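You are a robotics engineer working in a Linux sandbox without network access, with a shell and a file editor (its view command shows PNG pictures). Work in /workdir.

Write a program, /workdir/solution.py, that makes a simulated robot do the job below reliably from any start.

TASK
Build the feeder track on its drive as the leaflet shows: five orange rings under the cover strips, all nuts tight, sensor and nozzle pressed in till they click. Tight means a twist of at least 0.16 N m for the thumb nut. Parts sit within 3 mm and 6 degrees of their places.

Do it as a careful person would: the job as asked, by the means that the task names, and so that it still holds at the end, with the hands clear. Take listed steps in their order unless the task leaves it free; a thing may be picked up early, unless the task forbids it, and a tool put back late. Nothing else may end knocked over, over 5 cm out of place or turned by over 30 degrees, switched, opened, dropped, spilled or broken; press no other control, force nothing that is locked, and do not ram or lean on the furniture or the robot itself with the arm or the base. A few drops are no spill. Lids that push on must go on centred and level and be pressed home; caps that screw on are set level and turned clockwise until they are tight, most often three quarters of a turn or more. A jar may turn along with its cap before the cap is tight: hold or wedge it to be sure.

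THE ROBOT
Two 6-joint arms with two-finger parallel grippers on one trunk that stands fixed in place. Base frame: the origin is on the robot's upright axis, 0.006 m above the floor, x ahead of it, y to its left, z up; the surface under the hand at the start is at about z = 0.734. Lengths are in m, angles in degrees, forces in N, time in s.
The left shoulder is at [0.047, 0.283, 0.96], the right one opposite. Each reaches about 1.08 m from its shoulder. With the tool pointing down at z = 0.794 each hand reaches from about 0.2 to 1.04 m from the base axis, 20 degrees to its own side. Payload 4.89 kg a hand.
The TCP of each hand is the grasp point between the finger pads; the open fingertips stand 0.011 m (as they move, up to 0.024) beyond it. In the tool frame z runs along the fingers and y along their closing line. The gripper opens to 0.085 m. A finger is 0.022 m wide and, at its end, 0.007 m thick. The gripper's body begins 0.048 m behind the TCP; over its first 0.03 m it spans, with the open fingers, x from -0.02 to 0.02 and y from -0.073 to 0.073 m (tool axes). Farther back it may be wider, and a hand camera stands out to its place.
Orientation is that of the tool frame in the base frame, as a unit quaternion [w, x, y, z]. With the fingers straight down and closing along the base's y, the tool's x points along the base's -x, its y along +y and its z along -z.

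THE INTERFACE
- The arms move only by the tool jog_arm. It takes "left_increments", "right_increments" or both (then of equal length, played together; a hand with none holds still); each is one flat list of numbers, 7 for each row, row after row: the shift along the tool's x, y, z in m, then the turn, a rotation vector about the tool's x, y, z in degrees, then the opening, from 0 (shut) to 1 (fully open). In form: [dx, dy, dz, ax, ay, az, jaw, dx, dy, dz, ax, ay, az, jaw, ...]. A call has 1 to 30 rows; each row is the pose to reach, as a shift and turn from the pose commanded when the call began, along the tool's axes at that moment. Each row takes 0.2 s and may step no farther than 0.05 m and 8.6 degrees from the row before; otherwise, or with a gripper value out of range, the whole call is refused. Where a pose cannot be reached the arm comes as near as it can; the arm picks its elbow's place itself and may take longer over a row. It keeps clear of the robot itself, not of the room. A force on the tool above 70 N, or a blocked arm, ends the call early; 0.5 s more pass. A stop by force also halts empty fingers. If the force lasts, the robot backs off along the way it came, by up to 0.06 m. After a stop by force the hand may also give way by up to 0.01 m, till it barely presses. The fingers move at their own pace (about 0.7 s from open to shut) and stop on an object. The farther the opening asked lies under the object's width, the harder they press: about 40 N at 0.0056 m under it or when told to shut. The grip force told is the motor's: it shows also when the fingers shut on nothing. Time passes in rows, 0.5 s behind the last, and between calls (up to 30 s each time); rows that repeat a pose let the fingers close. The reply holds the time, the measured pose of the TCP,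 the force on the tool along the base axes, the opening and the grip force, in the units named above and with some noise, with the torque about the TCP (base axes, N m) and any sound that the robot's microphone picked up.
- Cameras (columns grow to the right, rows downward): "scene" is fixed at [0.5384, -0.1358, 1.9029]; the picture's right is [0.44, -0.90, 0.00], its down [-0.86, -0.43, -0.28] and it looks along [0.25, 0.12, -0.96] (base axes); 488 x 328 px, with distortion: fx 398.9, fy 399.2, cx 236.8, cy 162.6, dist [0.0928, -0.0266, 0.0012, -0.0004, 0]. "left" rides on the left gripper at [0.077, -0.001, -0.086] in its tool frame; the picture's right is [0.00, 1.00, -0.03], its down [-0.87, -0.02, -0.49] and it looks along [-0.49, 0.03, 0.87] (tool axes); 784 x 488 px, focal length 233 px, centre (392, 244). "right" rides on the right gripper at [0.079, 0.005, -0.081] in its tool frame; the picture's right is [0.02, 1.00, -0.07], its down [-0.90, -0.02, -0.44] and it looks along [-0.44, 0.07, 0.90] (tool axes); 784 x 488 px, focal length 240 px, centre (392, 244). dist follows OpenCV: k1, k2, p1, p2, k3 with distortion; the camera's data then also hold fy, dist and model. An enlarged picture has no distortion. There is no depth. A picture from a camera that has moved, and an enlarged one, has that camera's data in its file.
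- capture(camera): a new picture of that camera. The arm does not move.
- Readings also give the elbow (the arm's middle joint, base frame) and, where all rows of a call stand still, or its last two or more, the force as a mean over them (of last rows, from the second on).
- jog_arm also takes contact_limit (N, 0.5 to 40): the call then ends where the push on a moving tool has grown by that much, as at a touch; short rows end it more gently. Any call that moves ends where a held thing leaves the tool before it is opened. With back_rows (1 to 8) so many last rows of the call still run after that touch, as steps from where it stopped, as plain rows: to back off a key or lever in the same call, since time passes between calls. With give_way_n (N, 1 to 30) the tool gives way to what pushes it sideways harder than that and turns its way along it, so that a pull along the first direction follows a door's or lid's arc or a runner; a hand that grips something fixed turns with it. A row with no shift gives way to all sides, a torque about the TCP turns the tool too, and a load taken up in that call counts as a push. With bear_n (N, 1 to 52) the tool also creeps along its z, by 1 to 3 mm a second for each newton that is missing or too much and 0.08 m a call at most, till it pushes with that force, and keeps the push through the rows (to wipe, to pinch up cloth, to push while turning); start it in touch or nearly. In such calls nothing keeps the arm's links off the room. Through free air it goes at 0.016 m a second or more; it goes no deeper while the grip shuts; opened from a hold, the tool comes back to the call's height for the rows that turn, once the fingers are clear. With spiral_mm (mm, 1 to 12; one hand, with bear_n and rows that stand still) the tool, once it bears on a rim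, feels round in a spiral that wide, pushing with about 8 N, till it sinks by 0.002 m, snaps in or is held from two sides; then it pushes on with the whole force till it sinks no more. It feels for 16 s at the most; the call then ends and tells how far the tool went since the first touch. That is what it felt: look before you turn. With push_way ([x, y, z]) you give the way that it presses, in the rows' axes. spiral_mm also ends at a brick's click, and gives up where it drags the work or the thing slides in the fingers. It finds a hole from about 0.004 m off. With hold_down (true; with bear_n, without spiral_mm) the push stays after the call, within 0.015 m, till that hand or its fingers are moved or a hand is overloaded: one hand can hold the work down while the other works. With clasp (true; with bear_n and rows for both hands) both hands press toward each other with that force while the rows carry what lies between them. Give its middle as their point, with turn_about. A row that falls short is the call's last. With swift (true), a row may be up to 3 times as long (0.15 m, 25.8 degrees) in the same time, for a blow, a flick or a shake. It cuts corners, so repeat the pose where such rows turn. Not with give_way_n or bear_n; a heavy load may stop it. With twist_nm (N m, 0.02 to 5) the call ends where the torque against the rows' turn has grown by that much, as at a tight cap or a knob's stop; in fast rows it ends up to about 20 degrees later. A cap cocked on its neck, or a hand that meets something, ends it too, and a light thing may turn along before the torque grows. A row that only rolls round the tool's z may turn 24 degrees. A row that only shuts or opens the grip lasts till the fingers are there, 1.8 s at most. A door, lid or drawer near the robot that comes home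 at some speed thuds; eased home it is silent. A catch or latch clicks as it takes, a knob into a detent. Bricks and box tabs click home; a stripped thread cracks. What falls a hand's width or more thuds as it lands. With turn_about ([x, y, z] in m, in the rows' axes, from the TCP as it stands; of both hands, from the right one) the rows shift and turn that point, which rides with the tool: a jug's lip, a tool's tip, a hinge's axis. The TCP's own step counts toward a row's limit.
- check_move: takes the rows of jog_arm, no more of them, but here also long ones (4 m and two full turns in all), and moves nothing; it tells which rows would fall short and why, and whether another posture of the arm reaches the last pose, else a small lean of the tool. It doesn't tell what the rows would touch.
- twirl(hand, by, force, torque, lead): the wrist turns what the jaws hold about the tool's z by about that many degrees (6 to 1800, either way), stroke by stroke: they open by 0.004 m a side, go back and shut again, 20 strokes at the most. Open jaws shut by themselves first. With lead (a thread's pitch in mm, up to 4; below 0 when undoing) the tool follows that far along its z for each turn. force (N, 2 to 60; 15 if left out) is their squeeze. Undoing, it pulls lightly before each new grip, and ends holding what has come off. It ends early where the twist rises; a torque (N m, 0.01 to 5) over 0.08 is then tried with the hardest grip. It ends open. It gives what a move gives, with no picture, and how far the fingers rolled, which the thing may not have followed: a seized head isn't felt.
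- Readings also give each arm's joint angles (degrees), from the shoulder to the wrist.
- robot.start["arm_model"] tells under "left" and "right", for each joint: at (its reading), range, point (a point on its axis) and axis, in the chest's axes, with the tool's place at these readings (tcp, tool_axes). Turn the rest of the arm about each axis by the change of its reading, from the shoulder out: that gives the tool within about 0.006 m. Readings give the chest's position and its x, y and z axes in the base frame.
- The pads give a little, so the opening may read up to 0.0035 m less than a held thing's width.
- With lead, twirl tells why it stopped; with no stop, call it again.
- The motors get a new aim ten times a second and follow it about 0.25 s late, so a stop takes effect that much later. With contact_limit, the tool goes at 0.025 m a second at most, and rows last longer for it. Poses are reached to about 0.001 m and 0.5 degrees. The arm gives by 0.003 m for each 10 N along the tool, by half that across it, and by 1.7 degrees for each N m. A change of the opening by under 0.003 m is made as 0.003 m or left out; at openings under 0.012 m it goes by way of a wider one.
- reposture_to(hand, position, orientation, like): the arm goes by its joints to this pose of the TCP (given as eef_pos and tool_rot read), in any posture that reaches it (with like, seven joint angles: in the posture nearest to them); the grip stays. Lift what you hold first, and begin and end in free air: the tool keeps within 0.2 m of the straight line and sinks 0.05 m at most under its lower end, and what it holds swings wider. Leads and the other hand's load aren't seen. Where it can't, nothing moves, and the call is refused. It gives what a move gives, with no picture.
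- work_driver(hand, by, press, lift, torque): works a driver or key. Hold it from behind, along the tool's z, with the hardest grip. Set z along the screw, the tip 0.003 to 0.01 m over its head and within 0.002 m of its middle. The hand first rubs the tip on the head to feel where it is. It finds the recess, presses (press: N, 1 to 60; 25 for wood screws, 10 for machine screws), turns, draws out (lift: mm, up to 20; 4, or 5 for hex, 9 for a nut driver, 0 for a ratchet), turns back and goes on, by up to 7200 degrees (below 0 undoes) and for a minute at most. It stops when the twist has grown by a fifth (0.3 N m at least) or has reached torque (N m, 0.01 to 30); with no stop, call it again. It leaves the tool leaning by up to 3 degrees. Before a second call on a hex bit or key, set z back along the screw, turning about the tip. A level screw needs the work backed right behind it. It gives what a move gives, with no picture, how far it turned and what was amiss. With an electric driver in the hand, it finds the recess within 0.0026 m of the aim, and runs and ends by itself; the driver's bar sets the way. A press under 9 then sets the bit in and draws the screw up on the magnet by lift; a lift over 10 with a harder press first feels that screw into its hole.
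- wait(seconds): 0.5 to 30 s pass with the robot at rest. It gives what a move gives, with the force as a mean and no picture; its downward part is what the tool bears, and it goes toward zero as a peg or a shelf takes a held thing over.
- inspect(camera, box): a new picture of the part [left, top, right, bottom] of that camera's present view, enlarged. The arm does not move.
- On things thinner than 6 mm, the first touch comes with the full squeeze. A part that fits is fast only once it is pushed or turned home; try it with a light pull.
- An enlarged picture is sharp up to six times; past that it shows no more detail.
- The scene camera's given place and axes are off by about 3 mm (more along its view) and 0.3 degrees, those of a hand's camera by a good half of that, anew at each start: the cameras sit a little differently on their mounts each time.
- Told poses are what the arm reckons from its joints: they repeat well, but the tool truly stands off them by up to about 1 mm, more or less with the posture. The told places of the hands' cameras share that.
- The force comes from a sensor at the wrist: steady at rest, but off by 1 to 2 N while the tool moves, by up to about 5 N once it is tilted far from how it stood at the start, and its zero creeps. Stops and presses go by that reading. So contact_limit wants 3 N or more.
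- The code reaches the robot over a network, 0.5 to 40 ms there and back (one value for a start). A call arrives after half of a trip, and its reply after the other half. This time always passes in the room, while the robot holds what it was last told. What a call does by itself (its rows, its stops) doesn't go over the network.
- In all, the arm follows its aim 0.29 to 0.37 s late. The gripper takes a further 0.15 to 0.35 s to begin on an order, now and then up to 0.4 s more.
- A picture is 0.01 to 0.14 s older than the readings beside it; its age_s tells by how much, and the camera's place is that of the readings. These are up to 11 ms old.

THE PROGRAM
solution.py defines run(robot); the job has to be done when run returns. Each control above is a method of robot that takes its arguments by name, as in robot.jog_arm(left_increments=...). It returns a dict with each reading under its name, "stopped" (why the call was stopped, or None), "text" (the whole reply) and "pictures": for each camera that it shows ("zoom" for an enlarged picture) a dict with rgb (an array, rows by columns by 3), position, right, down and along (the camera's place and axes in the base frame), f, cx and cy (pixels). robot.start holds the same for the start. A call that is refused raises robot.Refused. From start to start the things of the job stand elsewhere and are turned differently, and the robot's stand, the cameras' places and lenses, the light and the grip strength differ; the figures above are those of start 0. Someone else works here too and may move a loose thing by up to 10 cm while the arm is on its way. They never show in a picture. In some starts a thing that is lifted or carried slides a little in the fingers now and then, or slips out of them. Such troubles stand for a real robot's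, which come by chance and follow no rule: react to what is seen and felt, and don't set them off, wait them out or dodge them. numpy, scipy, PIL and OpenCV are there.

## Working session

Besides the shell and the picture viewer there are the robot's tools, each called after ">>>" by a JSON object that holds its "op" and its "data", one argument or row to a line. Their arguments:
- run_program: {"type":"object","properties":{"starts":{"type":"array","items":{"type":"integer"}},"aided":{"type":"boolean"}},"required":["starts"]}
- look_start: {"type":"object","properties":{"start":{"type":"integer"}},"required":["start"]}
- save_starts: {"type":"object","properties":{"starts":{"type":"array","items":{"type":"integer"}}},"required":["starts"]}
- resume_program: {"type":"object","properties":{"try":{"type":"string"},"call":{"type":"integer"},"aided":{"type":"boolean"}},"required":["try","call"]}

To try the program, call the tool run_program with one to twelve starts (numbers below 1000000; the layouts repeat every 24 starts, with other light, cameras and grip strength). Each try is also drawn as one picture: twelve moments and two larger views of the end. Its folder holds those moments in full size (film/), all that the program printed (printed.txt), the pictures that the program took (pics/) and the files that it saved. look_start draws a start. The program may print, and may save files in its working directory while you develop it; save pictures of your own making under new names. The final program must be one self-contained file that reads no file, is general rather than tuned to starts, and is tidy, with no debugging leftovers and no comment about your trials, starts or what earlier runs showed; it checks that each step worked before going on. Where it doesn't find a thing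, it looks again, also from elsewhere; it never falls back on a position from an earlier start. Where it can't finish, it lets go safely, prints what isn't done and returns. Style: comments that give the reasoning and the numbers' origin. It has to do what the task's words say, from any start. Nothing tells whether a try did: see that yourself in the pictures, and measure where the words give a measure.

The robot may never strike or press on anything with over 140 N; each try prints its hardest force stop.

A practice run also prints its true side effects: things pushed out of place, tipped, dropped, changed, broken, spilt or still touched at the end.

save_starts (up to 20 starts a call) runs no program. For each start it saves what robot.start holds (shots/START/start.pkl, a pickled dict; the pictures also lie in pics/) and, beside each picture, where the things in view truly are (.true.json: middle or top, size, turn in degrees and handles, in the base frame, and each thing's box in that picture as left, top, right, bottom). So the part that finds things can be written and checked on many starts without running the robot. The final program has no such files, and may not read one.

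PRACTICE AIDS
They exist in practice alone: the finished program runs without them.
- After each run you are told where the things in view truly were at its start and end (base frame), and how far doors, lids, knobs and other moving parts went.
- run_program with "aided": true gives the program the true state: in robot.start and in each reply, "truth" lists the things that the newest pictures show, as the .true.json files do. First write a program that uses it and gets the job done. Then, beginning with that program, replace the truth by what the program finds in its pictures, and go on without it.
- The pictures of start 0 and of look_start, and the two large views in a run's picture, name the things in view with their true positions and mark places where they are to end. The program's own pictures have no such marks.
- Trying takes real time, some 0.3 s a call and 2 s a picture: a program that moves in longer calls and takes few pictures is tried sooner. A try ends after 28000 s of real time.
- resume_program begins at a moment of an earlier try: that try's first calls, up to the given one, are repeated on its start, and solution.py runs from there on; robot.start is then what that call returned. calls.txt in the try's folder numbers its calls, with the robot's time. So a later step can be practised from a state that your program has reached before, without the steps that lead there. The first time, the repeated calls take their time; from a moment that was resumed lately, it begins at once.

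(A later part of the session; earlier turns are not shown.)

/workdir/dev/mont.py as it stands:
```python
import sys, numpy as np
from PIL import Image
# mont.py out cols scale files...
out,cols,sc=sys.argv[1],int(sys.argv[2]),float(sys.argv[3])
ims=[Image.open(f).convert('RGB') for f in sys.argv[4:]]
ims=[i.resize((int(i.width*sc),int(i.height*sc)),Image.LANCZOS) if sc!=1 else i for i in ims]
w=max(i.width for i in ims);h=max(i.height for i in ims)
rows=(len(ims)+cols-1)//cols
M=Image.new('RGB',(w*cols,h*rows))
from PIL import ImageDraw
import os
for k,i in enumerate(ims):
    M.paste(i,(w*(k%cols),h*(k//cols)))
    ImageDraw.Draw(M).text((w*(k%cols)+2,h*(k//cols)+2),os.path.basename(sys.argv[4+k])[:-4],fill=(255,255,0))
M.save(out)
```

>>> {"op": "run_program", "data": {
  "starts": [23,38,94,75,76,78,80,82]
}}

```text
start 23: the program ran to its end; ended at 1054 s after 534 calls; force stops 0; side effects: none; picture: runs/039_start23/film.png
truly, at the start (base frame, m): track bed middle [1.031, 0.167, 0.756], turned 72.0 degrees; guide rail middle [0.962, 0.192, 0.757], turned 71.0 degrees; cover strip middle [0.822, 0.164, 0.756], turned 73.0 degrees; guide rail middle [0.895, 0.213, 0.757], turned 76.0 degrees; cover strip middle [0.734, 0.195, 0.748], turned -88.0 degrees; stop block middle [0.721, -0.209, 0.754], turned -119.0 degrees; air block middle [0.542, -0.403, 0.754], turned -72.0 degrees; trial ring middle [0.729, -0.273, 0.757], turned 41.0 degrees; trial ring middle [0.724, -0.325, 0.757], turned 80.0 degrees; trial ring middle [0.718, -0.377, 0.757], turned 158.0 degrees; trial ring middle [0.703, -0.425, 0.757], turned 85.0 degrees; trial ring middle [0.698, -0.48, 0.757], turned -23.0 degrees; queue sensor middle [0.89, -0.234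, 0.747], turned 167.0 degrees; blast nozzle middle [0.935, -0.378, 0.746], turned -117.0 degrees; thumb nut middle [0.658, -0.115, 0.747], turned -4.0 degrees; thumb nut middle [0.867, -0.596, 0.747], turned 67.0 degrees
truly, at the end (base frame, m): track bed middle [0.817, -0.092, 0.821], turned 78.0 degrees; guide rail middle [0.84, -0.097, 0.829], turned -102.0 degrees; cover strip middle [0.822, 0.164, 0.756], turned 73.0 degrees; guide rail middle [0.795, -0.087, 0.829], turned -102.0 degrees; cover strip middle [0.734, 0.195, 0.748], turned -88.0 degrees; stop block middle [0.797, -0.184, 0.832], turned -102.0 degrees; air block middle [0.837, -0.001, 0.832], turned 77.0 degrees; trial ring middle [0.803, -0.158, 0.828], turned 33.0 degrees; trial ring middle [0.81, -0.125, 0.828], turned 73.0 degrees; trial ring middle [0.818, -0.092, 0.828], turned 150.0 degrees; trial ring middle [0.825, -0.06, 0.828], turned 77.0 degrees; trial ring middle [0.832, -0.028, 0.831], turned -30.0 degrees; queue sensor middle [0.89, -0.234, 0.747], turned 167.0 degrees; blast nozzle middle [0.935, -0.378, 0.746], turned -117.0 degrees; thumb nut middle [0.658, -0.115, 0.747], turned -4.0 degrees; thumb nut middle [0.867, -0.596, 0.747], turned 67.0 degrees
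ring 5: no hand can get at the part
ring 5: no hand can get at the part
ring 5: no hand can get at the part
ring 5: no hand can get at the part
ring 5: no hand can get at the part
ring 5: no hand can get at the part
ring 5: no hand can get at the part
ring 5: no hand can get at the part
Given up, as too many tries have failed. Not done: air block, cover strip 1, cover strip 2, thumb nut 1, thumb nut 2, thumb nut 3, thumb nut 4, nozzle, sensor

start 38: the program ran to its end; ended at 1593 s after 783 calls; force stops 0; side effects: none; picture: runs/039_start38/film.png
truly, at the start (base frame, m): track bed middle [0.924, 0.063, 0.765], turned 98.0 degrees; guide rail middle [0.835, 0.115, 0.765], turned 86.0 degrees; cover strip middle [0.93, -0.08, 0.754], turned -7.0 degrees; guide rail middle [0.778, 0.098, 0.765], turned -96.0 degrees; cover strip middle [0.687, -0.142, 0.759], turned -8.0 degrees; stop block middle [0.904, -0.543, 0.76], turned 110.0 degrees; air block middle [0.678, -0.355, 0.76], turned 59.0 degrees; trial ring middle [0.774, -0.373, 0.763], turned -124.0 degrees; trial ring middle [0.755, -0.42, 0.763], turned 49.0 degrees; trial ring middle [0.735, -0.464, 0.763], turned 70.0 degrees; trial ring middle [0.721, -0.51, 0.763], turned 48.0 degrees; trial ring middle [0.704, -0.559, 0.763], turned 53.0 degrees; queue sensor middle [0.675, -0.278, 0.754], turned -132.0 degrees; blast nozzle middle [0.816, -0.316, 0.761], turned 172.0 degrees; thumb nut middle [0.695, -0.688, 0.754], turned -179.0 degrees; thumb nut middle [0.652, -0.453, 0.754], turned -69.0 degrees
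truly, at the end (base frame, m): track bed middle [0.798, -0.207, 0.827], turned 80.0 degrees; guide rail middle [0.775, -0.203, 0.835], turned -100.0 degrees; cover strip middle [0.778, -0.203, 0.848], turned -100.0 degrees; guide rail middle [0.821, -0.211, 0.835], turned -100.0 degrees; cover strip middle [0.818, -0.211, 0.848], turned 80.0 degrees; stop block middle [0.782, -0.298, 0.838], turned 80.0 degrees; air block middle [0.815, -0.116, 0.838], turned -100.0 degrees; trial ring middle [0.785, -0.271, 0.834], turned -138.0 degrees; trial ring middle [0.791, -0.239, 0.834], turned 43.0 degrees; trial ring middle [0.798, -0.207, 0.834], turned 58.0 degrees; trial ring middle [0.803, -0.175, 0.834], turned 46.0 degrees; trial ring middle [0.81, -0.142, 0.834], turned 46.0 degrees; queue sensor middle [0.782, -0.298, 0.86], turned 20.0 degrees; blast nozzle middle [0.815, -0.116, 0.858], turned 4.0 degrees; thumb nut middle [0.785, -0.154, 0.851], turned -22.0 degrees; thumb nut middle [0.83, -0.163, 0.851], turned -153.0 degrees
The feeder track is built.

start 94: the program ran to its end; ended at 1620 s after 792 calls; force stops 0; side effects: none; picture: runs/039_start94/film.png
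truly, at the start (base frame, m): track bed middle [0.925, 0.183, 0.749], turned 90.0 degrees; guide rail middle [0.842, 0.186, 0.749], turned 99.0 degrees; cover strip middle [0.651, 0.212, 0.739], turned -70.0 degrees; guide rail middle [0.799, 0.21, 0.749], turned -73.0 degrees; cover strip middle [0.725, -0.031, 0.739], turned -111.0 degrees; stop block middle [0.785, -0.266, 0.745], turned 96.0 degrees; air block middle [0.932, -0.183, 0.745], turned 167.0 degrees; trial ring middle [0.793, -0.306, 0.749], turned 87.0 degrees; trial ring middle [0.794, -0.361, 0.749], turned 75.0 degrees; trial ring middle [0.798, -0.409, 0.749], turned -102.0 degrees; trial ring middle [0.803, -0.452, 0.749], turned 75.0 degrees; trial ring middle [0.808, -0.504, 0.749], turned 91.0 degrees; queue sensor middle [0.682, -0.527, 0.738], turned -100.0 degrees; blast nozzle middle [0.686, -0.49, 0.738], turned -85.0 degrees; thumb nut middle [0.69, -0.272, 0.739], turned -2.0 degrees; thumb nut middle [0.681, -0.438, 0.739], turned 165.0 degrees
truly, at the end (base frame, m): track bed middle [0.829, -0.108, 0.807], turned 86.0 degrees; guide rail middle [0.85, -0.109, 0.815], turned 86.0 degrees; cover strip middle [0.809, -0.106, 0.827], turned -94.0 degrees; guide rail middle [0.808, -0.106, 0.815], turned -94.0 degrees; cover strip middle [0.848, -0.109, 0.827], turned 86.0 degrees; stop block middle [0.823, -0.194, 0.817], turned -94.0 degrees; air block middle [0.834, -0.021, 0.817], turned -94.0 degrees; trial ring middle [0.826, -0.169, 0.814], turned 87.0 degrees; trial ring middle [0.827, -0.138, 0.814], turned 72.0 degrees; trial ring middle [0.829, -0.107, 0.814], turned -105.0 degrees; trial ring middle [0.831, -0.076, 0.814], turned 73.0 degrees; trial ring middle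 [0.834, -0.045, 0.814], turned 86.0 degrees; queue sensor middle [0.823, -0.194, 0.838], turned 29.0 degrees; blast nozzle middle [0.834, -0.021, 0.836], turned 27.0 degrees; thumb nut middle [0.854, -0.063, 0.829], turned -118.0 degrees; thumb nut middle [0.805, -0.153, 0.829], turned -132.0 degrees
thumb nut 2: a part slipped out of the fingers
The feeder track is built.

start 75: the program ran to its end; ended at 1733 s after 859 calls; force stops 0; side effects: none; picture: runs/039_start75/film.png
truly, at the start (base frame, m): track bed middle [0.992, 0.073, 0.765], turned -96.0 degrees; guide rail middle [0.921, 0.08, 0.766], turned -96.0 degrees; cover strip middle [0.925, -0.169, 0.755], turned 84.0 degrees; guide rail middle [0.875, 0.085, 0.766], turned -96.0 degrees; cover strip middle [0.762, -0.154, 0.755], turned 116.0 degrees; stop block middle [0.729, -0.648, 0.761], turned 123.0 degrees; air block middle [0.962, -0.269, 0.761], turned -16.0 degrees; trial ring middle [0.833, -0.348, 0.763], turned -102.0 degrees; trial ring middle [0.823, -0.393, 0.763], turned -102.0 degrees; trial ring middle [0.813, -0.439, 0.763], turned -102.0 degrees; trial ring middle [0.804, -0.484, 0.763], turned -102.0 degrees; trial ring middle [0.794, -0.529, 0.763], turned -102.0 degrees; queue sensor middle [0.636, -0.364, 0.754], turned 171.0 degrees; blast nozzle middle [0.758, -0.358, 0.754], turned 118.0 degrees; thumb nut middle [1.01, -0.243, 0.755], turned -54.0 degrees; thumb nut middle [0.666, -0.317, 0.755], turned 99.0 degrees
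truly, at the end (base frame, m): track bed middle [0.854, -0.2, 0.825], turned -103.0 degrees; guide rail middle [0.876, -0.206, 0.833], turned -104.0 degrees; cover strip middle [0.834, -0.196, 0.846], turned -103.0 degrees; guide rail middle [0.832, -0.196, 0.833], turned 77.0 degrees; cover strip middle [0.873, -0.205, 0.846], turned 77.0 degrees; stop block middle [0.833, -0.288, 0.836], turned -104.0 degrees; air block middle [0.874, -0.113, 0.836], turned 77.0 degrees; trial ring middle [0.839, -0.263, 0.833], turned -113.0 degrees; trial ring middle [0.847, -0.232, 0.833], turned -113.0 degrees; trial ring middle [0.853, -0.201, 0.833], turned -114.0 degrees; trial ring middle [0.861, -0.169, 0.833], turned -114.0 degrees; trial ring middle [0.868, -0.138, 0.833], turned -113.0 degrees; queue sensor middle [0.833, -0.288, 0.858], turned 16.0 degrees; blast nozzle middle [0.874, -0.113, 0.856], turned 7.0 degrees; thumb nut middle [0.865, -0.253, 0.849], turned 143.0 degrees; thumb nut middle [0.887, -0.159, 0.849], turned -30.0 degrees
rail 2: the part has been moved
rail 2: the part was not where it had been
The feeder track is built.

start 76: the program ran to its end; ended at 543 s after 213 calls; force stops 0; side effects: none; picture: runs/039_start76/film.png
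truly, at the start (base frame, m): track bed middle [1.008, 0.333, 0.754], turned 93.0 degrees; guide rail middle [0.946, 0.292, 0.755], turned 99.0 degrees; cover strip middle [0.68, 0.098, 0.746], turned 81.0 degrees; guide rail middle [0.9, 0.298, 0.755], turned 102.0 degrees; cover strip middle [0.743, 0.295, 0.754], turned 166.0 degrees; stop block middle [0.655, -0.369, 0.753], turned -103.0 degrees; air block middle [0.932, -0.107, 0.753], turned 124.0 degrees; trial ring middle [0.772, -0.278, 0.754], turned 92.0 degrees; trial ring middle [0.768, -0.333, 0.754], turned 92.0 degrees; trial ring middle [0.778, -0.38, 0.754], turned 85.0 degrees; trial ring middle [0.763, -0.424, 0.754], turned 91.0 degrees; trial ring middle [0.782, -0.476, 0.754], turned 82.0 degrees; queue sensor middle [0.607, -0.516, 0.745], turned -139.0 degrees; blast nozzle middle [0.597, -0.365, 0.745], turned 117.0 degrees; thumb nut middle [0.647, -0.232, 0.746], turned -98.0 degrees; thumb nut middle [0.73, 0.071, 0.746], turned -17.0 degrees
truly, at the end (base frame, m): track bed middle [1.085, 0.446, 0.741], turned 116.0 degrees; guide rail middle [0.633, 0.169, 0.742], turned 90.0 degrees; cover strip middle [0.68, 0.098, 0.746], turned 81.0 degrees; guide rail middle [0.9, 0.298, 0.755], turned 102.0 degrees; cover strip middle [0.743, 0.295, 0.754], turned 166.0 degrees; stop block middle [0.655, -0.369, 0.753], turned -103.0 degrees; air block middle [0.932, -0.107, 0.753], turned 124.0 degrees; trial ring middle [0.772, -0.278, 0.754], turned 92.0 degrees; trial ring middle [0.768, -0.333, 0.754], turned 92.0 degrees; trial ring middle [0.778, -0.38, 0.754], turned 85.0 degrees; trial ring middle [0.763, -0.424, 0.754], turned 91.0 degrees; trial ring middle [0.782, -0.476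, 0.754], turned 82.0 degrees; queue sensor middle [0.607, -0.516, 0.745], turned -139.0 degrees; blast nozzle middle [0.597, -0.365, 0.745], turned 117.0 degrees; thumb nut middle [0.647, -0.232, 0.746], turned -98.0 degrees; thumb nut middle [0.73, 0.071, 0.746], turned -17.0 degrees
bed: the part was not where it had been
bed: no hand can get at the part
bed: no hand can get at the part
bed: no hand can get at the part
bed: no hand can get at the part
bed: no hand can get at the part
bed: no hand can get at the part
bed: no hand can get at the part
Given up, as too many tries have failed. Not done: bed, rail 1, rail 2, stop block, ring 1, ring 2, ring 3, ring 4, ring 5, air block, cover strip 1, cover strip 2, thumb nut 1, thumb nut 2, thumb nut 3, thumb nut 4, nozzle, sensor

start 78: the program ran to its end; ended at 2619 s after 1137 calls; force stops 0; side effects: none; picture: runs/039_start78/film.png
truly, at the start (base frame, m): track bed middle [0.903, 0.412, 0.76], turned -78.0 degrees; guide rail middle [0.819, 0.381, 0.761], turned -76.0 degrees; cover strip middle [0.654, 0.478, 0.76], turned -38.0 degrees; guide rail middle [0.753, 0.406, 0.761], turned -99.0 degrees; cover strip middle [0.653, 0.271, 0.755], turned 41.0 degrees; stop block middle [0.754, -0.121, 0.758], turned 6.0 degrees; air block middle [1.028, -0.31, 0.758], turned -164.0 degrees; trial ring middle [0.901, -0.065, 0.761], turned 107.0 degrees; trial ring middle [0.902, -0.117, 0.761], turned -98.0 degrees; trial ring middle [0.906, -0.171, 0.761], turned -105.0 degrees; trial ring middle [0.914, -0.225, 0.761], turned 103.0 degrees; trial ring middle [0.913, -0.279, 0.761], turned 89.0 degrees; queue sensor middle [0.754, -0.049, 0.751], turned -69.0 degrees; blast nozzle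 middle [0.967, 0.102, 0.751], turned 82.0 degrees; thumb nut middle [0.745, 0.004, 0.752], turned 77.0 degrees; thumb nut middle [0.823, -0.285, 0.752], turned 55.0 degrees
truly, at the end (base frame, m): track bed middle [0.875, 0.11, 0.822], turned 99.0 degrees; guide rail middle [0.896, 0.115, 0.831], turned 99.0 degrees; cover strip middle [0.855, 0.107, 0.844], turned -81.0 degrees; guide rail middle [0.852, 0.107, 0.831], turned 99.0 degrees; cover strip middle [0.923, 0.112, 0.84], turned 67.0 degrees; stop block middle [0.889, 0.021, 0.833], turned 99.0 degrees; air block middle [0.86, 0.2, 0.833], turned -80.0 degrees; trial ring middle [0.879, 0.078, 0.83], turned -177.0 degrees; trial ring middle [0.884, 0.047, 0.83], turned -82.0 degrees; trial ring middle [0.873, 0.111, 0.83], turned -92.0 degrees; trial ring middle [0.868, 0.141, 0.83], turned 106.0 degrees; trial ring middle [0.864, 0.174, 0.83], turned 99.0 degrees; queue sensor middle [0.889, 0.021, 0.855], turned 39.0 degrees; blast nozzle middle [0.86, 0.2, 0.853], turned 19.0 degrees; thumb nut middle [0.904, 0.067, 0.848], turned 179.0 degrees; thumb nut middle [0.845, 0.155, 0.846], turned 124.0 degrees
thumb nut 1: the part is fast but not in its place
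thumb nut 1: the part is fast but not in its place
thumb nut 1: the part is fast but not in its place
thumb nut 1: the part is fast but not in its place
thumb nut 1: the part is fast but not in its place
thumb nut 2: the part is fast but not in its place
thumb nut 2: the part is fast but not in its place
thumb nut 2: the part is fast but not in its place
The feeder track is built.

start 80: the program ran to its end; ended at 1932 s after 933 calls; force stops 0; side effects: none; picture: runs/039_start80/film.png
truly, at the start (base frame, m): track bed middle [0.83, 0.608, 0.752], turned 102.0 degrees; guide rail middle [0.758, 0.585, 0.752], turned 111.0 degrees; cover strip middle [0.714, 0.388, 0.736], turned 18.0 degrees; guide rail middle [0.699, 0.588, 0.752], turned 111.0 degrees; cover strip middle [0.532, 0.551, 0.743], turned -82.0 degrees; stop block middle [0.963, -0.168, 0.749], turned 35.0 degrees; air block middle [0.902, -0.033, 0.749], turned 76.0 degrees; trial ring middle [0.804, 0.062, 0.751], turned 105.0 degrees; trial ring middle [0.825, 0.009, 0.751], turned 132.0 degrees; trial ring middle [0.848, -0.03, 0.751], turned 117.0 degrees; trial ring middle [0.871, -0.072, 0.751], turned -69.0 degrees; trial ring middle [0.889, -0.12, 0.751], turned -75.0 degrees; queue sensor middle [0.921, 0.193, 0.742], turned 120.0 degrees; blast nozzle middle [0.907, 0.311, 0.742], turned -24.0 degrees; thumb nut middle [0.761, -0.11, 0.742], turned 154.0 degrees; thumb nut middle [0.63, 0.225, 0.742], turned -5.0 degrees
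truly, at the end (base frame, m): track bed middle [0.79, 0.267, 0.814], turned 104.0 degrees; guide rail middle [0.812, 0.273, 0.822], turned -76.0 degrees; cover strip middle [0.77, 0.262, 0.835], turned -75.0 degrees; guide rail middle [0.768, 0.261, 0.822], turned -75.0 degrees; cover strip middle [0.809, 0.272, 0.835], turned 105.0 degrees; stop block middle [0.813, 0.178, 0.825], turned 104.0 degrees; air block middle [0.767, 0.356, 0.825], turned 104.0 degrees; trial ring middle [0.806, 0.203, 0.821], turned 117.0 degrees; trial ring middle [0.798, 0.235, 0.821], turned 141.0 degrees; trial ring middle [0.79, 0.267, 0.821], turned -39.0 degrees; trial ring middle [0.782, 0.299, 0.821], turned -112.0 degrees; trial ring middle [0.773, 0.33, 0.821], turned -62.0 degrees; queue sensor middle [0.813, 0.178, 0.847], turned -15.0 degrees; blast nozzle middle [0.767, 0.356, 0.845], turned 25.0 degrees; thumb nut middle [0.78, 0.214, 0.838], turned 1.0 degrees; thumb nut middle [0.824, 0.226, 0.838], turned -163.0 degrees
cover strip 1: the fingers did not get hold of the part
cover strip 2: the fingers did not get hold of the part
cover strip 2: the fingers did not get hold of the part
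cover strip 2: the fingers did not get hold of the part
cover strip 2: the fingers did not get hold of the part
cover strip 2: the fingers did not get hold of the part
The feeder track is built.

start 82: the program ran to its end; ended at 1878 s after 864 calls; force stops 0; side effects: none; picture: runs/039_start82/film.png
truly, at the start (base frame, m): track bed middle [0.93, 0.378, 0.754], turned -91.0 degrees; guide rail middle [0.872, 0.388, 0.754], turned 88.0 degrees; cover strip middle [0.663, 0.242, 0.749], turned 75.0 degrees; guide rail middle [0.808, 0.407, 0.754], turned 88.0 degrees; cover strip middle [0.737, 0.257, 0.75], turned -86.0 degrees; stop block middle [0.743, 0.129, 0.752], turned -34.0 degrees; air block middle [1.02, 0.166, 0.752], turned -88.0 degrees; trial ring middle [0.879, -0.051, 0.753], turned 94.0 degrees; trial ring middle [0.864, -0.099, 0.753], turned 93.0 degrees; trial ring middle [0.881, -0.155, 0.753], turned 96.0 degrees; trial ring middle [0.877, -0.215, 0.753], turned 165.0 degrees; trial ring middle [0.879, -0.265, 0.753], turned 92.0 degrees; queue sensor middle [0.712, -0.204, 0.745], turned 146.0 degrees; blast nozzle middle [0.718, -0.327, 0.744], turned -41.0 degrees; thumb nut middle [0.805, 0.028, 0.745], turned 21.0 degrees; thumb nut middle [0.665, 0.043, 0.745], turned -99.0 degrees
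truly, at the end (base frame, m): track bed middle [0.858, 0.126, 0.824], turned 96.0 degrees; guide rail middle [0.883, 0.129, 0.833], turned -84.0 degrees; cover strip middle [0.836, 0.124, 0.847], turned -84.0 degrees; guide rail middle [0.833, 0.123, 0.833], turned -85.0 degrees; cover strip middle [0.881, 0.129, 0.847], turned 95.0 degrees; stop block middle [0.868, 0.026, 0.836], turned -85.0 degrees; air block middle [0.848, 0.227, 0.836], turned -84.0 degrees; trial ring middle [0.865, 0.055, 0.832], turned 80.0 degrees; trial ring middle [0.861, 0.091, 0.832], turned 37.0 degrees; trial ring middle [0.858, 0.126, 0.832], turned 98.0 degrees; trial ring middle [0.854, 0.162, 0.832], turned 167.0 degrees; trial ring middle [0.851, 0.197, 0.832], turned 95.0 degrees; queue sensor middle [0.868, 0.026, 0.86], turned 177.0 degrees; blast nozzle middle [0.848, 0.227, 0.858], turned 156.0 degrees; thumb nut middle [0.888, 0.075, 0.85], turned 120.0 degrees; thumb nut middle [0.878, 0.182, 0.85], turned -105.0 degrees
thumb nut 4: the part has been moved
thumb nut 4: the part was not where it had been
The feeder track is built.
```

```bash
cd /workdir && cat dev/lg && grep -n "=== step 8\|=== step 9\|TROUBLE" runs/039_start23/log.txt | head -30; awk '/=== step 7/{f=1} f' runs/039_start23/log.txt | grep -v "  down\|ARRIVAL" | cut -c1-170 | head -75
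```

```text
#!/bin/bash
# dev/lg run from to [grep]
awk -v a=$2 -v b=$3 '{n=substr($1,2)+0; if(n>=a&&n<=b){$2="";print}}' /workdir/runs/$1/log.txt | grep -E "${4:-.}" | sed 's/\[ /[/g' | cut -c2-150
139:[336 786s] === step 8 ring 5
148:[360 834s] === step 8 ring 5
151:[364 839s] === step 9 air block
162:[389 889s] === step 9 air block
165:[393 894s] === step 9 air block
168:[397 899s] === step 9 air block
171:[401 903s] === step 9 air block
174:[405 907s] === step 9 air block
177:[409 912s] === step 9 air block
180:[422 930s] TROUBLE no hand can get at the part
181:[423 931s] === step 9 air block
184:[438 954s] TROUBLE no hand can get at the part
185:[439 955s] === step 9 air block
188:[453 974s] TROUBLE no hand can get at the part
189:[454 975s] === step 9 air block
193:[469 999s] TROUBLE no hand can get at the part
194:[470 1000s] === step 9 air block
198:[484 1020s] TROUBLE no hand can get at the part
199:[485 1021s] === step 9 air block
203:[500 1044s] TROUBLE no hand can get at the part
204:[501 1045s] === step 9 air block
208:[515 1064s] TROUBLE no hand can get at the part
209:[516 1065s] === step 9 air block
212:[531 1088s] TROUBLE no hand can get at the part
[308 740s] === step 7 ring 4
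[312 744s] examine ring [0.8682] [1.1 0.7 0.2] tilt 0.6 
[312 745s] plan right True 2.6008 0.0 0.0024
[314 747s] hover 0.8562 
[317 751s] gripped 0.0005 0.0316 0.032 [0.  0.4 0.5] [-0.1  -0.09 -0.5 ][0.08 0.08 0.07]
[322 758s] track 0.7435 [-0.19  0.64  1.23][0.   0.   0.22]
[324 761s] load 0.7737 0.7737 [-0.5  -0.01 -0.17] [-0.1  0.4 -0. ] 
[330 775s] lowered -2.2102 [-0.15  0.43] [0.  0.2 4. ]
[332 782s] === step 7 ring 4
[336 786s] examine ring [0.8808] [ 0.4 -0.1  1. ] tilt 0.8 
[336 786s] misfit 0.1876 0.4225 0.0
[336 786s] === step 8 ring 5
[340 790s] examine ring [0.8203] [ 0.8  1.  -1.9] tilt 1.4 
[340 791s] plan right True 2.6007 0.0 0.0024
[342 793s] hover 0.8602 
[345 796s] gripped 0.0002 0.032 0.032 [-0.2  0.4  1.1] [-0.13 -0.15 -0.15][ 0.   -0.16  0.15]
[350 805s] track 0.722 [-0.24  0.57  1.04][0.   0.   0.08]
[352 808s] load 0.7893 0.7893 [-0.47 -0.01 -0.27] [-0.1  0.3  0. ] 
[358 828s]   rubbed -1.5716 [-0.2 -0.4 -1.4] [-0.5  0.7  2.7]
[358 828s] lowered -1.5716 [-0.32  0.24] [-0.5  0.7  2.7]
[360 834s] === step 8 ring 5
[364 838s] examine ring [0.8455] [-0.1 -0.3  1.4] tilt 1.2 
[364 839s] misfit 0.2753 1.0636 0.0
[364 839s] === step 9 air block
[368 843s] examine air [0.795] [1.5 1.2 0.1] tilt 0.6 
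[368 844s] plan right True 2.8547 0.0 0.0024
[370 846s] hover 0.8347 
[373 850s] gripped 0.0003 0.032 0.0318 [0.1 0.7 0.7] [ 0.22  0.19 -0.08][-0.16 -0.02  0.03]
[378 862s] track 0.852 [-0.14  0.33  1.22][-0.    0.   -0.18]
[380 866s] load SLID 0.7969 0.7906 [-0.53  0.01  1.26] [ 0.1  0.4 -0.2] 
[387 886s]   spiral stopped in row 2 (right hand): it sank and bears again, or is held from two sides; the commanded pose is now the measured one
[387 886s] lowered -1.2239 [-0.68  0.6 ] [-0.2  0.   1.9]
[389 889s] === step 9 air block
[393 894s] examine air [0.8647] [-0.6 -1.  -0.7] tilt 0.6 
[393 894s] misfit 0.434 0.5013 0.6737
[393 894s] === step 9 air block
[397 898s] examine ring [0.8722] [-0.3 -0.2  1. ] tilt 1.5 
[397 899s] misfit 0.0661 0.2222 0.0
[397 899s] === step 9 air block
[401 903s] examine ring [0.8639] [-0.5 -0.4  0.9] tilt 0.7 
[401 903s] misfit 0.342 0.3593 0.0
[401 903s] === step 9 air block
[405 907s] examine ring [0.8432] [ 0.  -0.3  1. ] tilt 0.7 
[405 907s] misfit 0.2646 0.5719 0.0
[405 907s] === step 9 air block
[409 911s] examine ring [0.8888] [ 0.1 -0.9  1.2] tilt 0.6 
[409 912s] misfit 0.667 0.6322 0.0
[409 912s] === step 9 air block
[413 917s] examine ring [0.673, 0.7005, 0.8433] [-0.4 -2.   4.5] tilt 12.0 
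[413 917s] misfit 1.4061 4.0231 11.9547
[422 930s] TROUBLE no hand can get at the part
[423 931s] === step 9 air block
[429 941s] examine ring [0.9099] [-0.1  0.9 -0.4] tilt 13.2 
[429 942s] misfit 1.0672 3.7494 13.2493
[438 954s] TROUBLE no hand can get at the part
[439 955s] === step 9 air block
[444 962s] examine ring [0.8919] [ 0.  -0.1  0.5] tilt 12.5 
[444 963s] misfit 1.2301 3.8005 12.4788
[453 974s] TROUBLE no hand can get at the part
[454 975s] === step 9 air block
[460 986s] examine ring [0.9188] [-0.1  0.1 -0.8] tilt 13.0 
[460 986s] misfit 1.189 3.5636 13.0315
[469 999s] TROUBLE no hand can get at the part
[470 1000s] === step 9 air block
[475 1007s] examine ring [0.9057] [ 0.1 -0.2  0.7] tilt 13.4 
[475 1008s] misfit 1.3469 3.9528 13.4352
[484 1020s] TROUBLE no hand can get at the part
[485 1021s] === step 9 air block
[491 1031s] examine ring [0.9141] [-0.1  0.1 -0.5] tilt 13.2 
[491 1032s] misfit 1.1728 3.6004 13.2413
[500 1044s] TROUBLE no hand can get at the part
[501 1045s] === step 9 air block
[506 1052s] examine ring [0.9053] [0.1 0.1 0.8] tilt 13.1 
[506 1052s] misfit 1.3587 3.9499 13.1267
[515 1064s] TROUBLE no hand can get at the part
```

```bash
cd /workdir && sed -n 17,62p runs/039_start76/log.txt | grep -v "  down" | cut -c1-190
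```

```text
[56 305s] ARRIVAL [0.0028, 0.5101]
[64 317s] labels 98.7452
[64 317s] drive 1.0644 [805.78 -56.33 820.88][  0.01   0.   -92.65] 0.7378
[64 317s] === step 0 bed
[64 321s] === step 0 bed
[69 330s] examine bed [0.959] [0.1 0.4 0.4] tilt 0.2 
[69 334s] shove bed [-0.0045  0.0899  0.    ] 16.0 []
[74 349s] === step 0 bed
[78 353s] examine bed [0.8768] [-1.4  1.1 -5.8] tilt 3.1 
[78 360s] shove bed [-0.02  -0.001  0.   ] 20.0 ['rail']
[82 368s] examine rail [0.9381] [-0.1  0.3 -0.6] tilt 0.1 
[84 374s] hover 0.88 
[87 377s] gripped 0.0003 0.0137 0.0136 [-0.1  0.3 -0.1] [ 0.3   0.08 -0.12][ 0.26 -0.22  0.01]
[89 380s] load 0.837 0.837 [ 0.08 -0.02  0.16] [0.  0.1 0. ] 
[91 386s] put down 0.0005 [634.   168.   737.84][ 0.  0. 90.]
[93 388s] === step 0 bed
[97 394s] examine bed [0.1185, 0, 0.1839] [ 5.6  4.8 77.9] tilt 91.7 
[105 402s] found bed [1.08]
[105 402s] look_for bed 1.0804 [1.0855 0.4444 0.7417] from [1.0027 0.4228 0.7493] 
[105 402s] TROUBLE the part was not where it had been
[106 403s] === step 0 bed
[111 411s] examine bed [0.91] [-0.2  0.6 -0.5] tilt 0.2 
[120 432s] TROUBLE no hand can get at the part
[121 433s] === step 0 bed
[126 441s] examine bed [0.9205] [-0.   0.3 -0.3] tilt 0.2 
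[135 464s] TROUBLE no hand can get at the part
[136 465s] === step 0 bed
[141 472s] examine bed [0.9154] [ 0.1  0.1 -0.6] tilt 0.1 
[150 495s] TROUBLE no hand can get at the part
[151 496s] === step 0 bed
[156 503s] examine bed [0.914] [ 0.3 -0.1 -0.5] tilt 0.3 
[165 526s] TROUBLE no hand can get at the part
[166 527s] === step 0 bed
[171 534s] examine bed [0.925] [-0.2 -0.  -0.3] tilt 0.2 
[180 556s] TROUBLE no hand can get at the part
[181 557s] === step 0 bed
[186 564s] examine bed [0.9155] [-0.1  0.1 -0.2] tilt 0.1 
[195 587s] TROUBLE no hand can get at the part
[196 588s] === step 0 bed
[201 595s] examine bed [0.9136] [ 0.2 -0.1 -0.4] tilt 0.3 
[210 618s] TROUBLE no hand can get at the part
[213 622s] END
```

```bash
cd /workdir && awk '/=== step 10/{f=1} /=== step 13/{f=0} f' runs/039_start78/log.txt | grep -v "ARRIVAL" | cut -c1-170 | head -120
```

```text
[482 1056s] === step 10 cover strip 1
[486 1060s] examine strip [0.9072] [-0.8 -1.1 -0.4] tilt 3.1 
[486 1061s] plan left True 2.7815 1.7813 2.9973
[488 1062s] hover 0.8166 
[491 1066s] gripped 0.0007 0.0029 0.0027 [-0.1 -0.1 -0.1] [-0.55  0.02  0.23][ 0.27 -0.09 -0.19]
[496 1073s] track 0.8589 [-0.09  0.62  0.1 ][ 0.   -0.   -0.18]
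[498 1075s] load 0.7902 0.7902 [-0.14 -0.05  0.09] [ 0.  -0.   0.1] 
[501 1083s]   down 0.2983 [-0.4  0.7  0.8] True
[502 1087s]   down 0.2983 [-1.   0.8  5.6] False
[502 1087s] lowered 0.2983 [-0.17  0.31] [-0.9  0.5  4.7]
[504 1092s] === step 10 cover strip 1
[508 1096s] examine strip [0.8877] [0.2 0.1 0.4] tilt 1.6 
[508 1096s] misfit 0.6077 0.6827 0.2148
[508 1096s] === step 11 cover strip 2
[512 1101s] examine strip [0.9169] [-0.8 -0.7 -0.2] tilt 8.4 
[512 1101s] plan left True 2.1585 8.3612 0.0028
[514 1104s] hover 0.8679 
[517 1107s] gripped 0.0005 0.0029 0.0027 [-0.3  0.1 -0.2] [ 0.33 -0.37 -0.19][-0.13  0.04  0.08]
[522 1114s] track 0.826 [ 0.37  0.39 -0.01][ 0.    0.   -0.03]
[524 1116s] load SLID 0.8024 0.7873 [-0.1  -0.04  0.74] [ 0.  -0.   0.2] 
[527 1124s]   down 0.089 [-0.1 -0.3  1.3] True
[528 1129s]   down 0.089 [-0.1 -0.4  3.9] False
[528 1129s] lowered 0.089 [-0.11  0.07] [0.1 0.  3. ]
[530 1133s] === step 11 cover strip 2
[534 1137s] examine strip [0.886] [-0.3  0.5  0.4] tilt 0.4 
[534 1138s] misfit 0.416 0.2097 0.1693
[534 1138s] === step 12 thumb nut 1
[538 1143s] examine nut [0.864] [-0.6  0.  -1.4] tilt 1.1 
[538 1143s] plan left True 4.7721 6.0 5.998
[540 1146s] hover 0.8098 
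[543 1150s] gripped 0.0008 0.0212 0.0208 [ 0.1  0.5 -0.1] [ 0.45  0.55 -0.37][ 0.07  0.2  -0.04]
[548 1159s] track 0.47 [ 0.48 -0.75  0.31][-0.   -0.    0.19]
[550 1163s] load 0.7697 0.7697 [-0.32 -0.01 -0.4 ] [-0.1 -0.1  0. ] 
[556 1171s]   down 10.9033 [ 0.  -0.2  0.5] True
[557 1184s]   spiral stopped in row 2 (left hand): it sank and bears again, or is held from two sides; the commanded pose is now the measured one
[557 1184s] lowered 5.8033 [0.23 0.6 ] [ 0.1 -0.1  0.7]
[559 1186s] === step 12 thumb nut 1
[563 1191s] examine nut [0.8338] [ 0.3  0.8 -0.4] tilt 1.5 
[563 1192s] misfit 0.5578 5.5344 0.0
[563 1192s] stroke 162 left 14
[568 1204s]   stroke 0.02 [1.2 1.9 1.8] None
[572 1216s]   stroke 0.01 [-1.7  2.7  2.8] None
[576 1230s]   stroke 0.0 [-1.3  2.1  2.3] None
[580 1243s]   stroke 0.02 [-1.7  3.4  2.7] None
[584 1256s]   stroke 0.06 [0.9 2.3 1.5] None
[588 1268s]   stroke 0.02 [0.8 2.2 2. ] None
[592 1292s]   stroke 0.04 [0.8 2.2 2.1] None
[596 1343s]   stroke 0.12 [ 0.7 -0.2  1.5] None
[600 1360s]   proof True 0.512 -0.11
[601 1396s]   after 0.1 None
[603 1401s] === step 12 thumb nut 1
[607 1406s] examine nut [0.8592] [0.2 0.4 2.8] tilt 1.8 
[607 1406s] misfit 0.4317 2.7548 0.0
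[607 1406s] TROUBLE the part is fast but not in its place
[608 1408s] === step 12 thumb nut 1
[612 1413s] examine nut [0.8332] [ 0.1 -0.1 -0. ] tilt 1.7 
[612 1413s] misfit 0.4199 2.7463 0.0
[612 1413s] stroke 162 left 14
[617 1470s]   stroke 0.15 [ 0.  -0.1 -0.9] None
[621 1487s]   proof True 0.6445 -0.07
[622 1515s]   after 0.09 None
[624 1519s] === step 12 thumb nut 1
[628 1524s] examine nut [0.8452] [-0.1  0.6  3.2] tilt 1.8 
[628 1524s] misfit 0.3692 2.832 0.0
[628 1524s] TROUBLE the part is fast but not in its place
[629 1526s] === step 12 thumb nut 1
[633 1531s] examine nut [0.8339] [-0.   0.  -0.4] tilt 1.6 
[633 1531s] misfit 0.5396 2.8435 0.0
[633 1531s] stroke 162 left 14
[638 1582s]   stroke 0.12 [ 1.1 -0.4 -1. ] None
[642 1597s]   proof True 1.2293 -0.14
[643 1631s]   after 0.08 None
[645 1636s] === step 12 thumb nut 1
[649 1640s] examine nut [0.8528] [0.2 0.5 2.9] tilt 1.5 
[649 1641s] misfit 0.4445 2.7191 0.0
[649 1641s] TROUBLE the part is fast but not in its place
[650 1642s] === step 12 thumb nut 1
[654 1647s] examine nut [0.8237] [ 0.1 -0.2 -0.2] tilt 1.3 
[654 1647s] misfit 0.471 2.8144 0.0
[654 1647s] stroke 162 left 14
[659 1702s]   stroke 0.13 [ 1.5 -0.9 -0.7] None
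[663 1717s]   proof True 0.5456 -0.09
[664 1749s]   after 0.14 None
[666 1752s] === step 12 thumb nut 1
[670 1757s] examine nut [0.8576] [0.3 0.4 2.7] tilt 1.6 
[670 1757s] misfit 0.4262 2.5297 0.0
[670 1757s] TROUBLE the part is fast but not in its place
[671 1759s] === step 12 thumb nut 1
[675 1763s] examine nut [0.8475] [-0.1  0.2  0.5] tilt 1.7 
[675 1764s] misfit 0.4825 2.817 0.0
[675 1764s] stroke 162 left 14
[681 1819s]   stroke 0.1 [ 2.1  0.1 -0.7] None
[685 1832s]   proof True 1.0837 -0.17
[686 1866s]   after 0.1 None
[688 1870s] === step 12 thumb nut 1
[692 1875s] examine nut [0.8449] [0.2 0.2 2.6] tilt 1.6 
[692 1876s] misfit 0.5002 2.7279 0.0
[692 1876s] TROUBLE the part is fast but not in its place
[693 1877s] === step 12 thumb nut 1
[697 1882s] examine nut [0.8555] [-0.2  0.3  0.2] tilt 1.8 
[697 1883s] misfit 0.483 2.8215 0.0
[697 1883s] stroke 162 left 14
[702 1934s]   stroke 0.13 [ 1.2  0.3 -1.1] None
[706 1950s]   proof True 1.0785 -0.19
[707 1987s]   after 0.04 None
[709 1991s] === step 12 thumb nut 1
[713 1995s] examine nut [0.8572] [0.1 0.5 2.2] tilt 1.9 
[713 1996s] misfit 0.5327 2.4179 0.0
```

```bash
cd /workdir && python3 dev/mont.py /tmp/a.png 1 0.7 runs/039_start78/d0534_exam_strip.jpg runs/039_start78/d0548_guide.jpg runs/039_start78/d0607_exam_nut.jpg; dev/rp 039_start78 534 548 | cut -c1-330
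```

```text
535 {} | 1076.6; left: [0.6917,0.0128,0.805]; q: [0.0,0.889,0.459,0.0]; F: [-0.5,-0.2,-0.7]; M: [0.05,-0.05,0.02]; w: 0.0128; g: 0.0
537 {} | 1080.4; left: [0.756,-0.0961,0.8053]; q: [0.001,0.306,0.952,0.0]; F: [-0.3,0.0,-0.3]; M: [0.01,-0.02,0.02]; w: 0.0128; g: 0.2
539 {} | 1084.5; left: [0.7467,0.0061,0.805]; q: [0.025,0.862,0.505,-0.044]; F: [0.2,0.0,-0.6]; M: [0.02,0.04,0.02]; w: 0.0281; g: 0.0
541 {'contact_limit': 6} | 1086.4; left: [0.7466,0.0056,0.796]; q: [0.025,0.862,0.505,-0.044]; F: [0.1,0.3,-0.5]; M: [-0.03,0.04,0.04]; w: 0.0281; g: 0.0
542 {'contact_limit': 4} | 1088.8; left: [0.7469,0.0057,0.7738]; q: [0.025,0.862,0.505,-0.044]; F: [-0.2,0.4,-0.2]; M: [-0.05,-0.01,0.04]; w: 0.0281; g: 0.1
543 {} | 1090.2; left: [0.7469,0.0057,0.7738]; q: [0.025,0.862,0.505,-0.044]; F: [0.1,0.5,-0.1]; M: [-0.07,0.01,0.04]; w: 0.0212; g: 41.5
544 {} | 1092.0; left: [0.7467,0.0056,0.7937]; q: [0.025,0.862,0.505,-0.044]; F: [0.2,0.2,-1.1]; M: [-0.03,0.04,-0.01]; w: 0.0212; g: 40.8
545 {} | 1096.0; left: [0.8896,0.0353,0.8891]; q: [0.052,0.179,0.982,-0.011]; F: [-0.3,0.1,-0.7]; M: [0.0,-0.02,0.04]; w: 0.0212; g: 41.1
547 {} | 1097.9; left: [0.9147,0.1,0.8912]; q: [0.052,0.18,0.982,-0.011]; F: [-0.3,-0.2,-1.2]; M: [0.05,-0.03,0.03]; w: 0.0212; g: 40.6
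```

View /tmp/a.png

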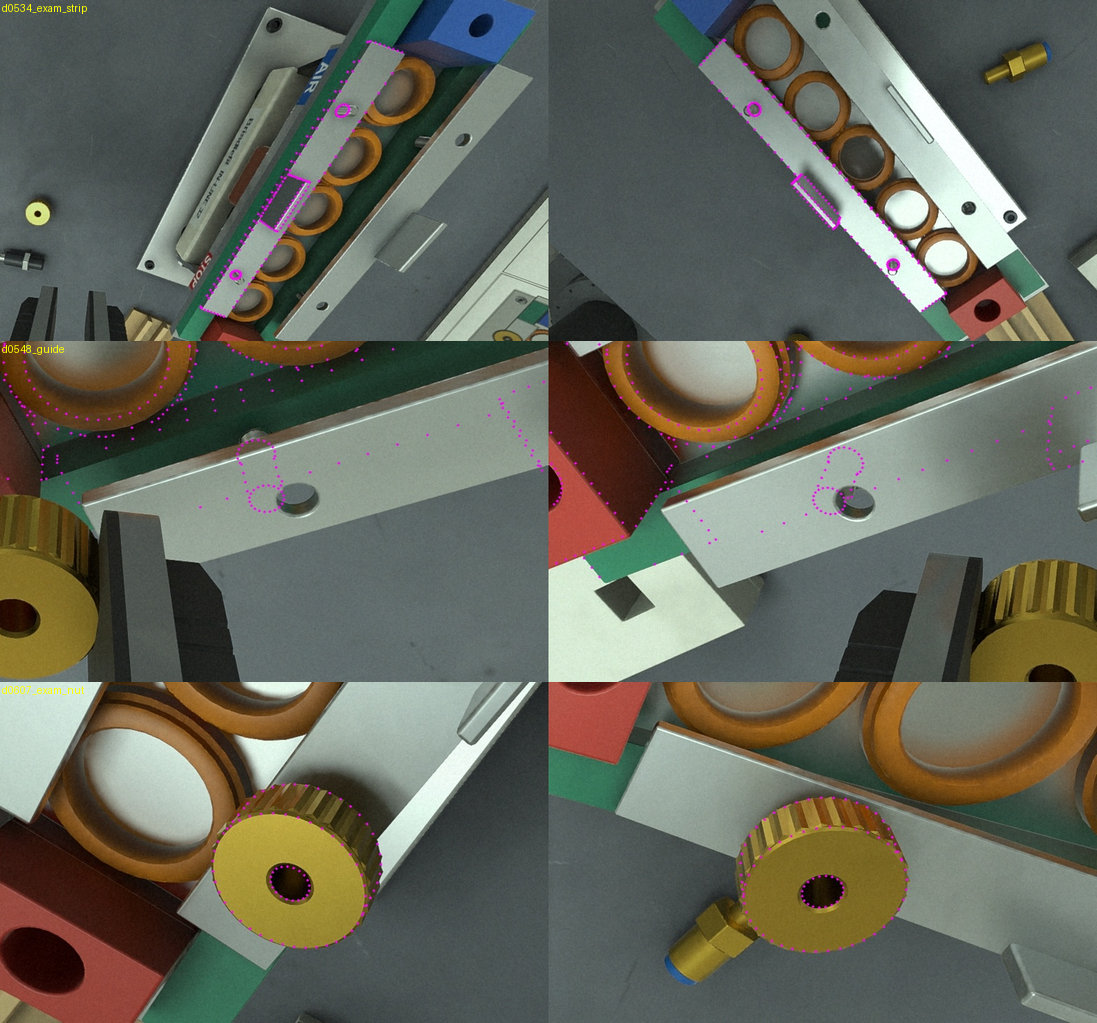

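```bash
cd /workdir && python3 dev/mont.py /tmp/a.png 1 0.7 runs/039_start78/d0508_exam_strip.jpg runs/039_start78/d0522_guide.jpg runs/039_start78/d0524_load_strip.jpg; dev/rp 039_start78 518 534 | cut -c1-330
```

```text
518 {} | 1049.8; left: [0.6495,0.4757,0.801]; q: [0.023,0.331,0.941,-0.068]; F: [0.0,0.3,-2.2]; M: [-0.05,0.01,-0.01]; w: 0.0029; g: 35.5
519 {} | 1053.4; left: [0.8235,0.1024,0.8868]; q: [0.0,0.646,0.763,-0.002]; F: [-0.1,0.6,-0.9]; M: [-0.09,0.0,0.01]; w: 0.0029; g: 35.8
521 {} | 1055.0; left: [0.873,0.1114,0.8897]; q: [-0.002,0.646,0.763,0.001]; F: [-0.5,0.0,-1.0]; M: [0.01,-0.05,0.02]; w: 0.0029; g: 36.1
523 {} | 1057.3; left: [0.848,0.1067,0.8881]; q: [-0.002,0.646,0.763,0.001]; F: [0.2,-0.4,-0.9]; M: [0.06,0.05,0.02]; w: 0.0029; g: 35.7
525 {'contact_limit': 6} | 1059.4; left: [0.8483,0.1066,0.8818]; q: [0.003,0.646,0.763,0.001]; F: [-0.2,-0.1,-0.9]; M: [0.0,-0.01,0.02]; w: 0.0029; g: 35.6
526 {'contact_limit': 4} | 1060.8; left: [0.8483,0.1067,0.8787]; q: [0.003,0.646,0.763,0.001]; F: [0.2,0.4,-0.9]; M: [-0.05,0.05,0.02]; w: 0.0029; g: 35.9
527 {'contact_limit': 6} | 1063.4; left: [0.8482,0.1066,0.8646]; q: [0.003,0.646,0.763,0.001]; F: [0.1,0.1,0.4]; M: [0.08,0.04,0.01]; w: 0.0029; g: 35.7; stopped in row 9: changed by as much as was asked
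528 {'contact_limit': 6} | 1064.8; left: [0.8482,0.1066,0.8646]; q: [0.003,0.646,0.763,0.002]; F: [0.1,0.0,3.0]; M: [0.15,0.08,-0.01]; w: 0.0029; g: 35.6
529 {} | 1066.7; left: [0.8482,0.1066,0.8646]; q: [0.002,0.646,0.763,0.001]; F: [0.2,0.2,-0.3]; M: [-0.02,0.04,0.03]; w: 0.0128; g: 0.1
530 {} | 1068.5; left: [0.8478,0.1066,0.8958]; q: [0.002,0.646,0.763,0.001]; F: [0.1,0.1,-0.9]; M: [0.0,0.04,0.0]; w: 0.0128; g: 0.1
531 {} | 1070.4; left: [0.7724,0.0268,0.9166]; q: [0.0,0.54,0.842,0.0]; F: [-0.1,-0.2,-1.0]; M: [0.05,0.0,0.02]; w: 0.0128; g: 0.0
533 {} | 1073.3; left: [0.8549,0.0643,0.9486]; q: [0.001,0.889,0.458,-0.001]; F: [-0.5,0.1,-1.2]; M: [-0.01,-0.07,0.01]; w: 0.0128; g: 0.0
```

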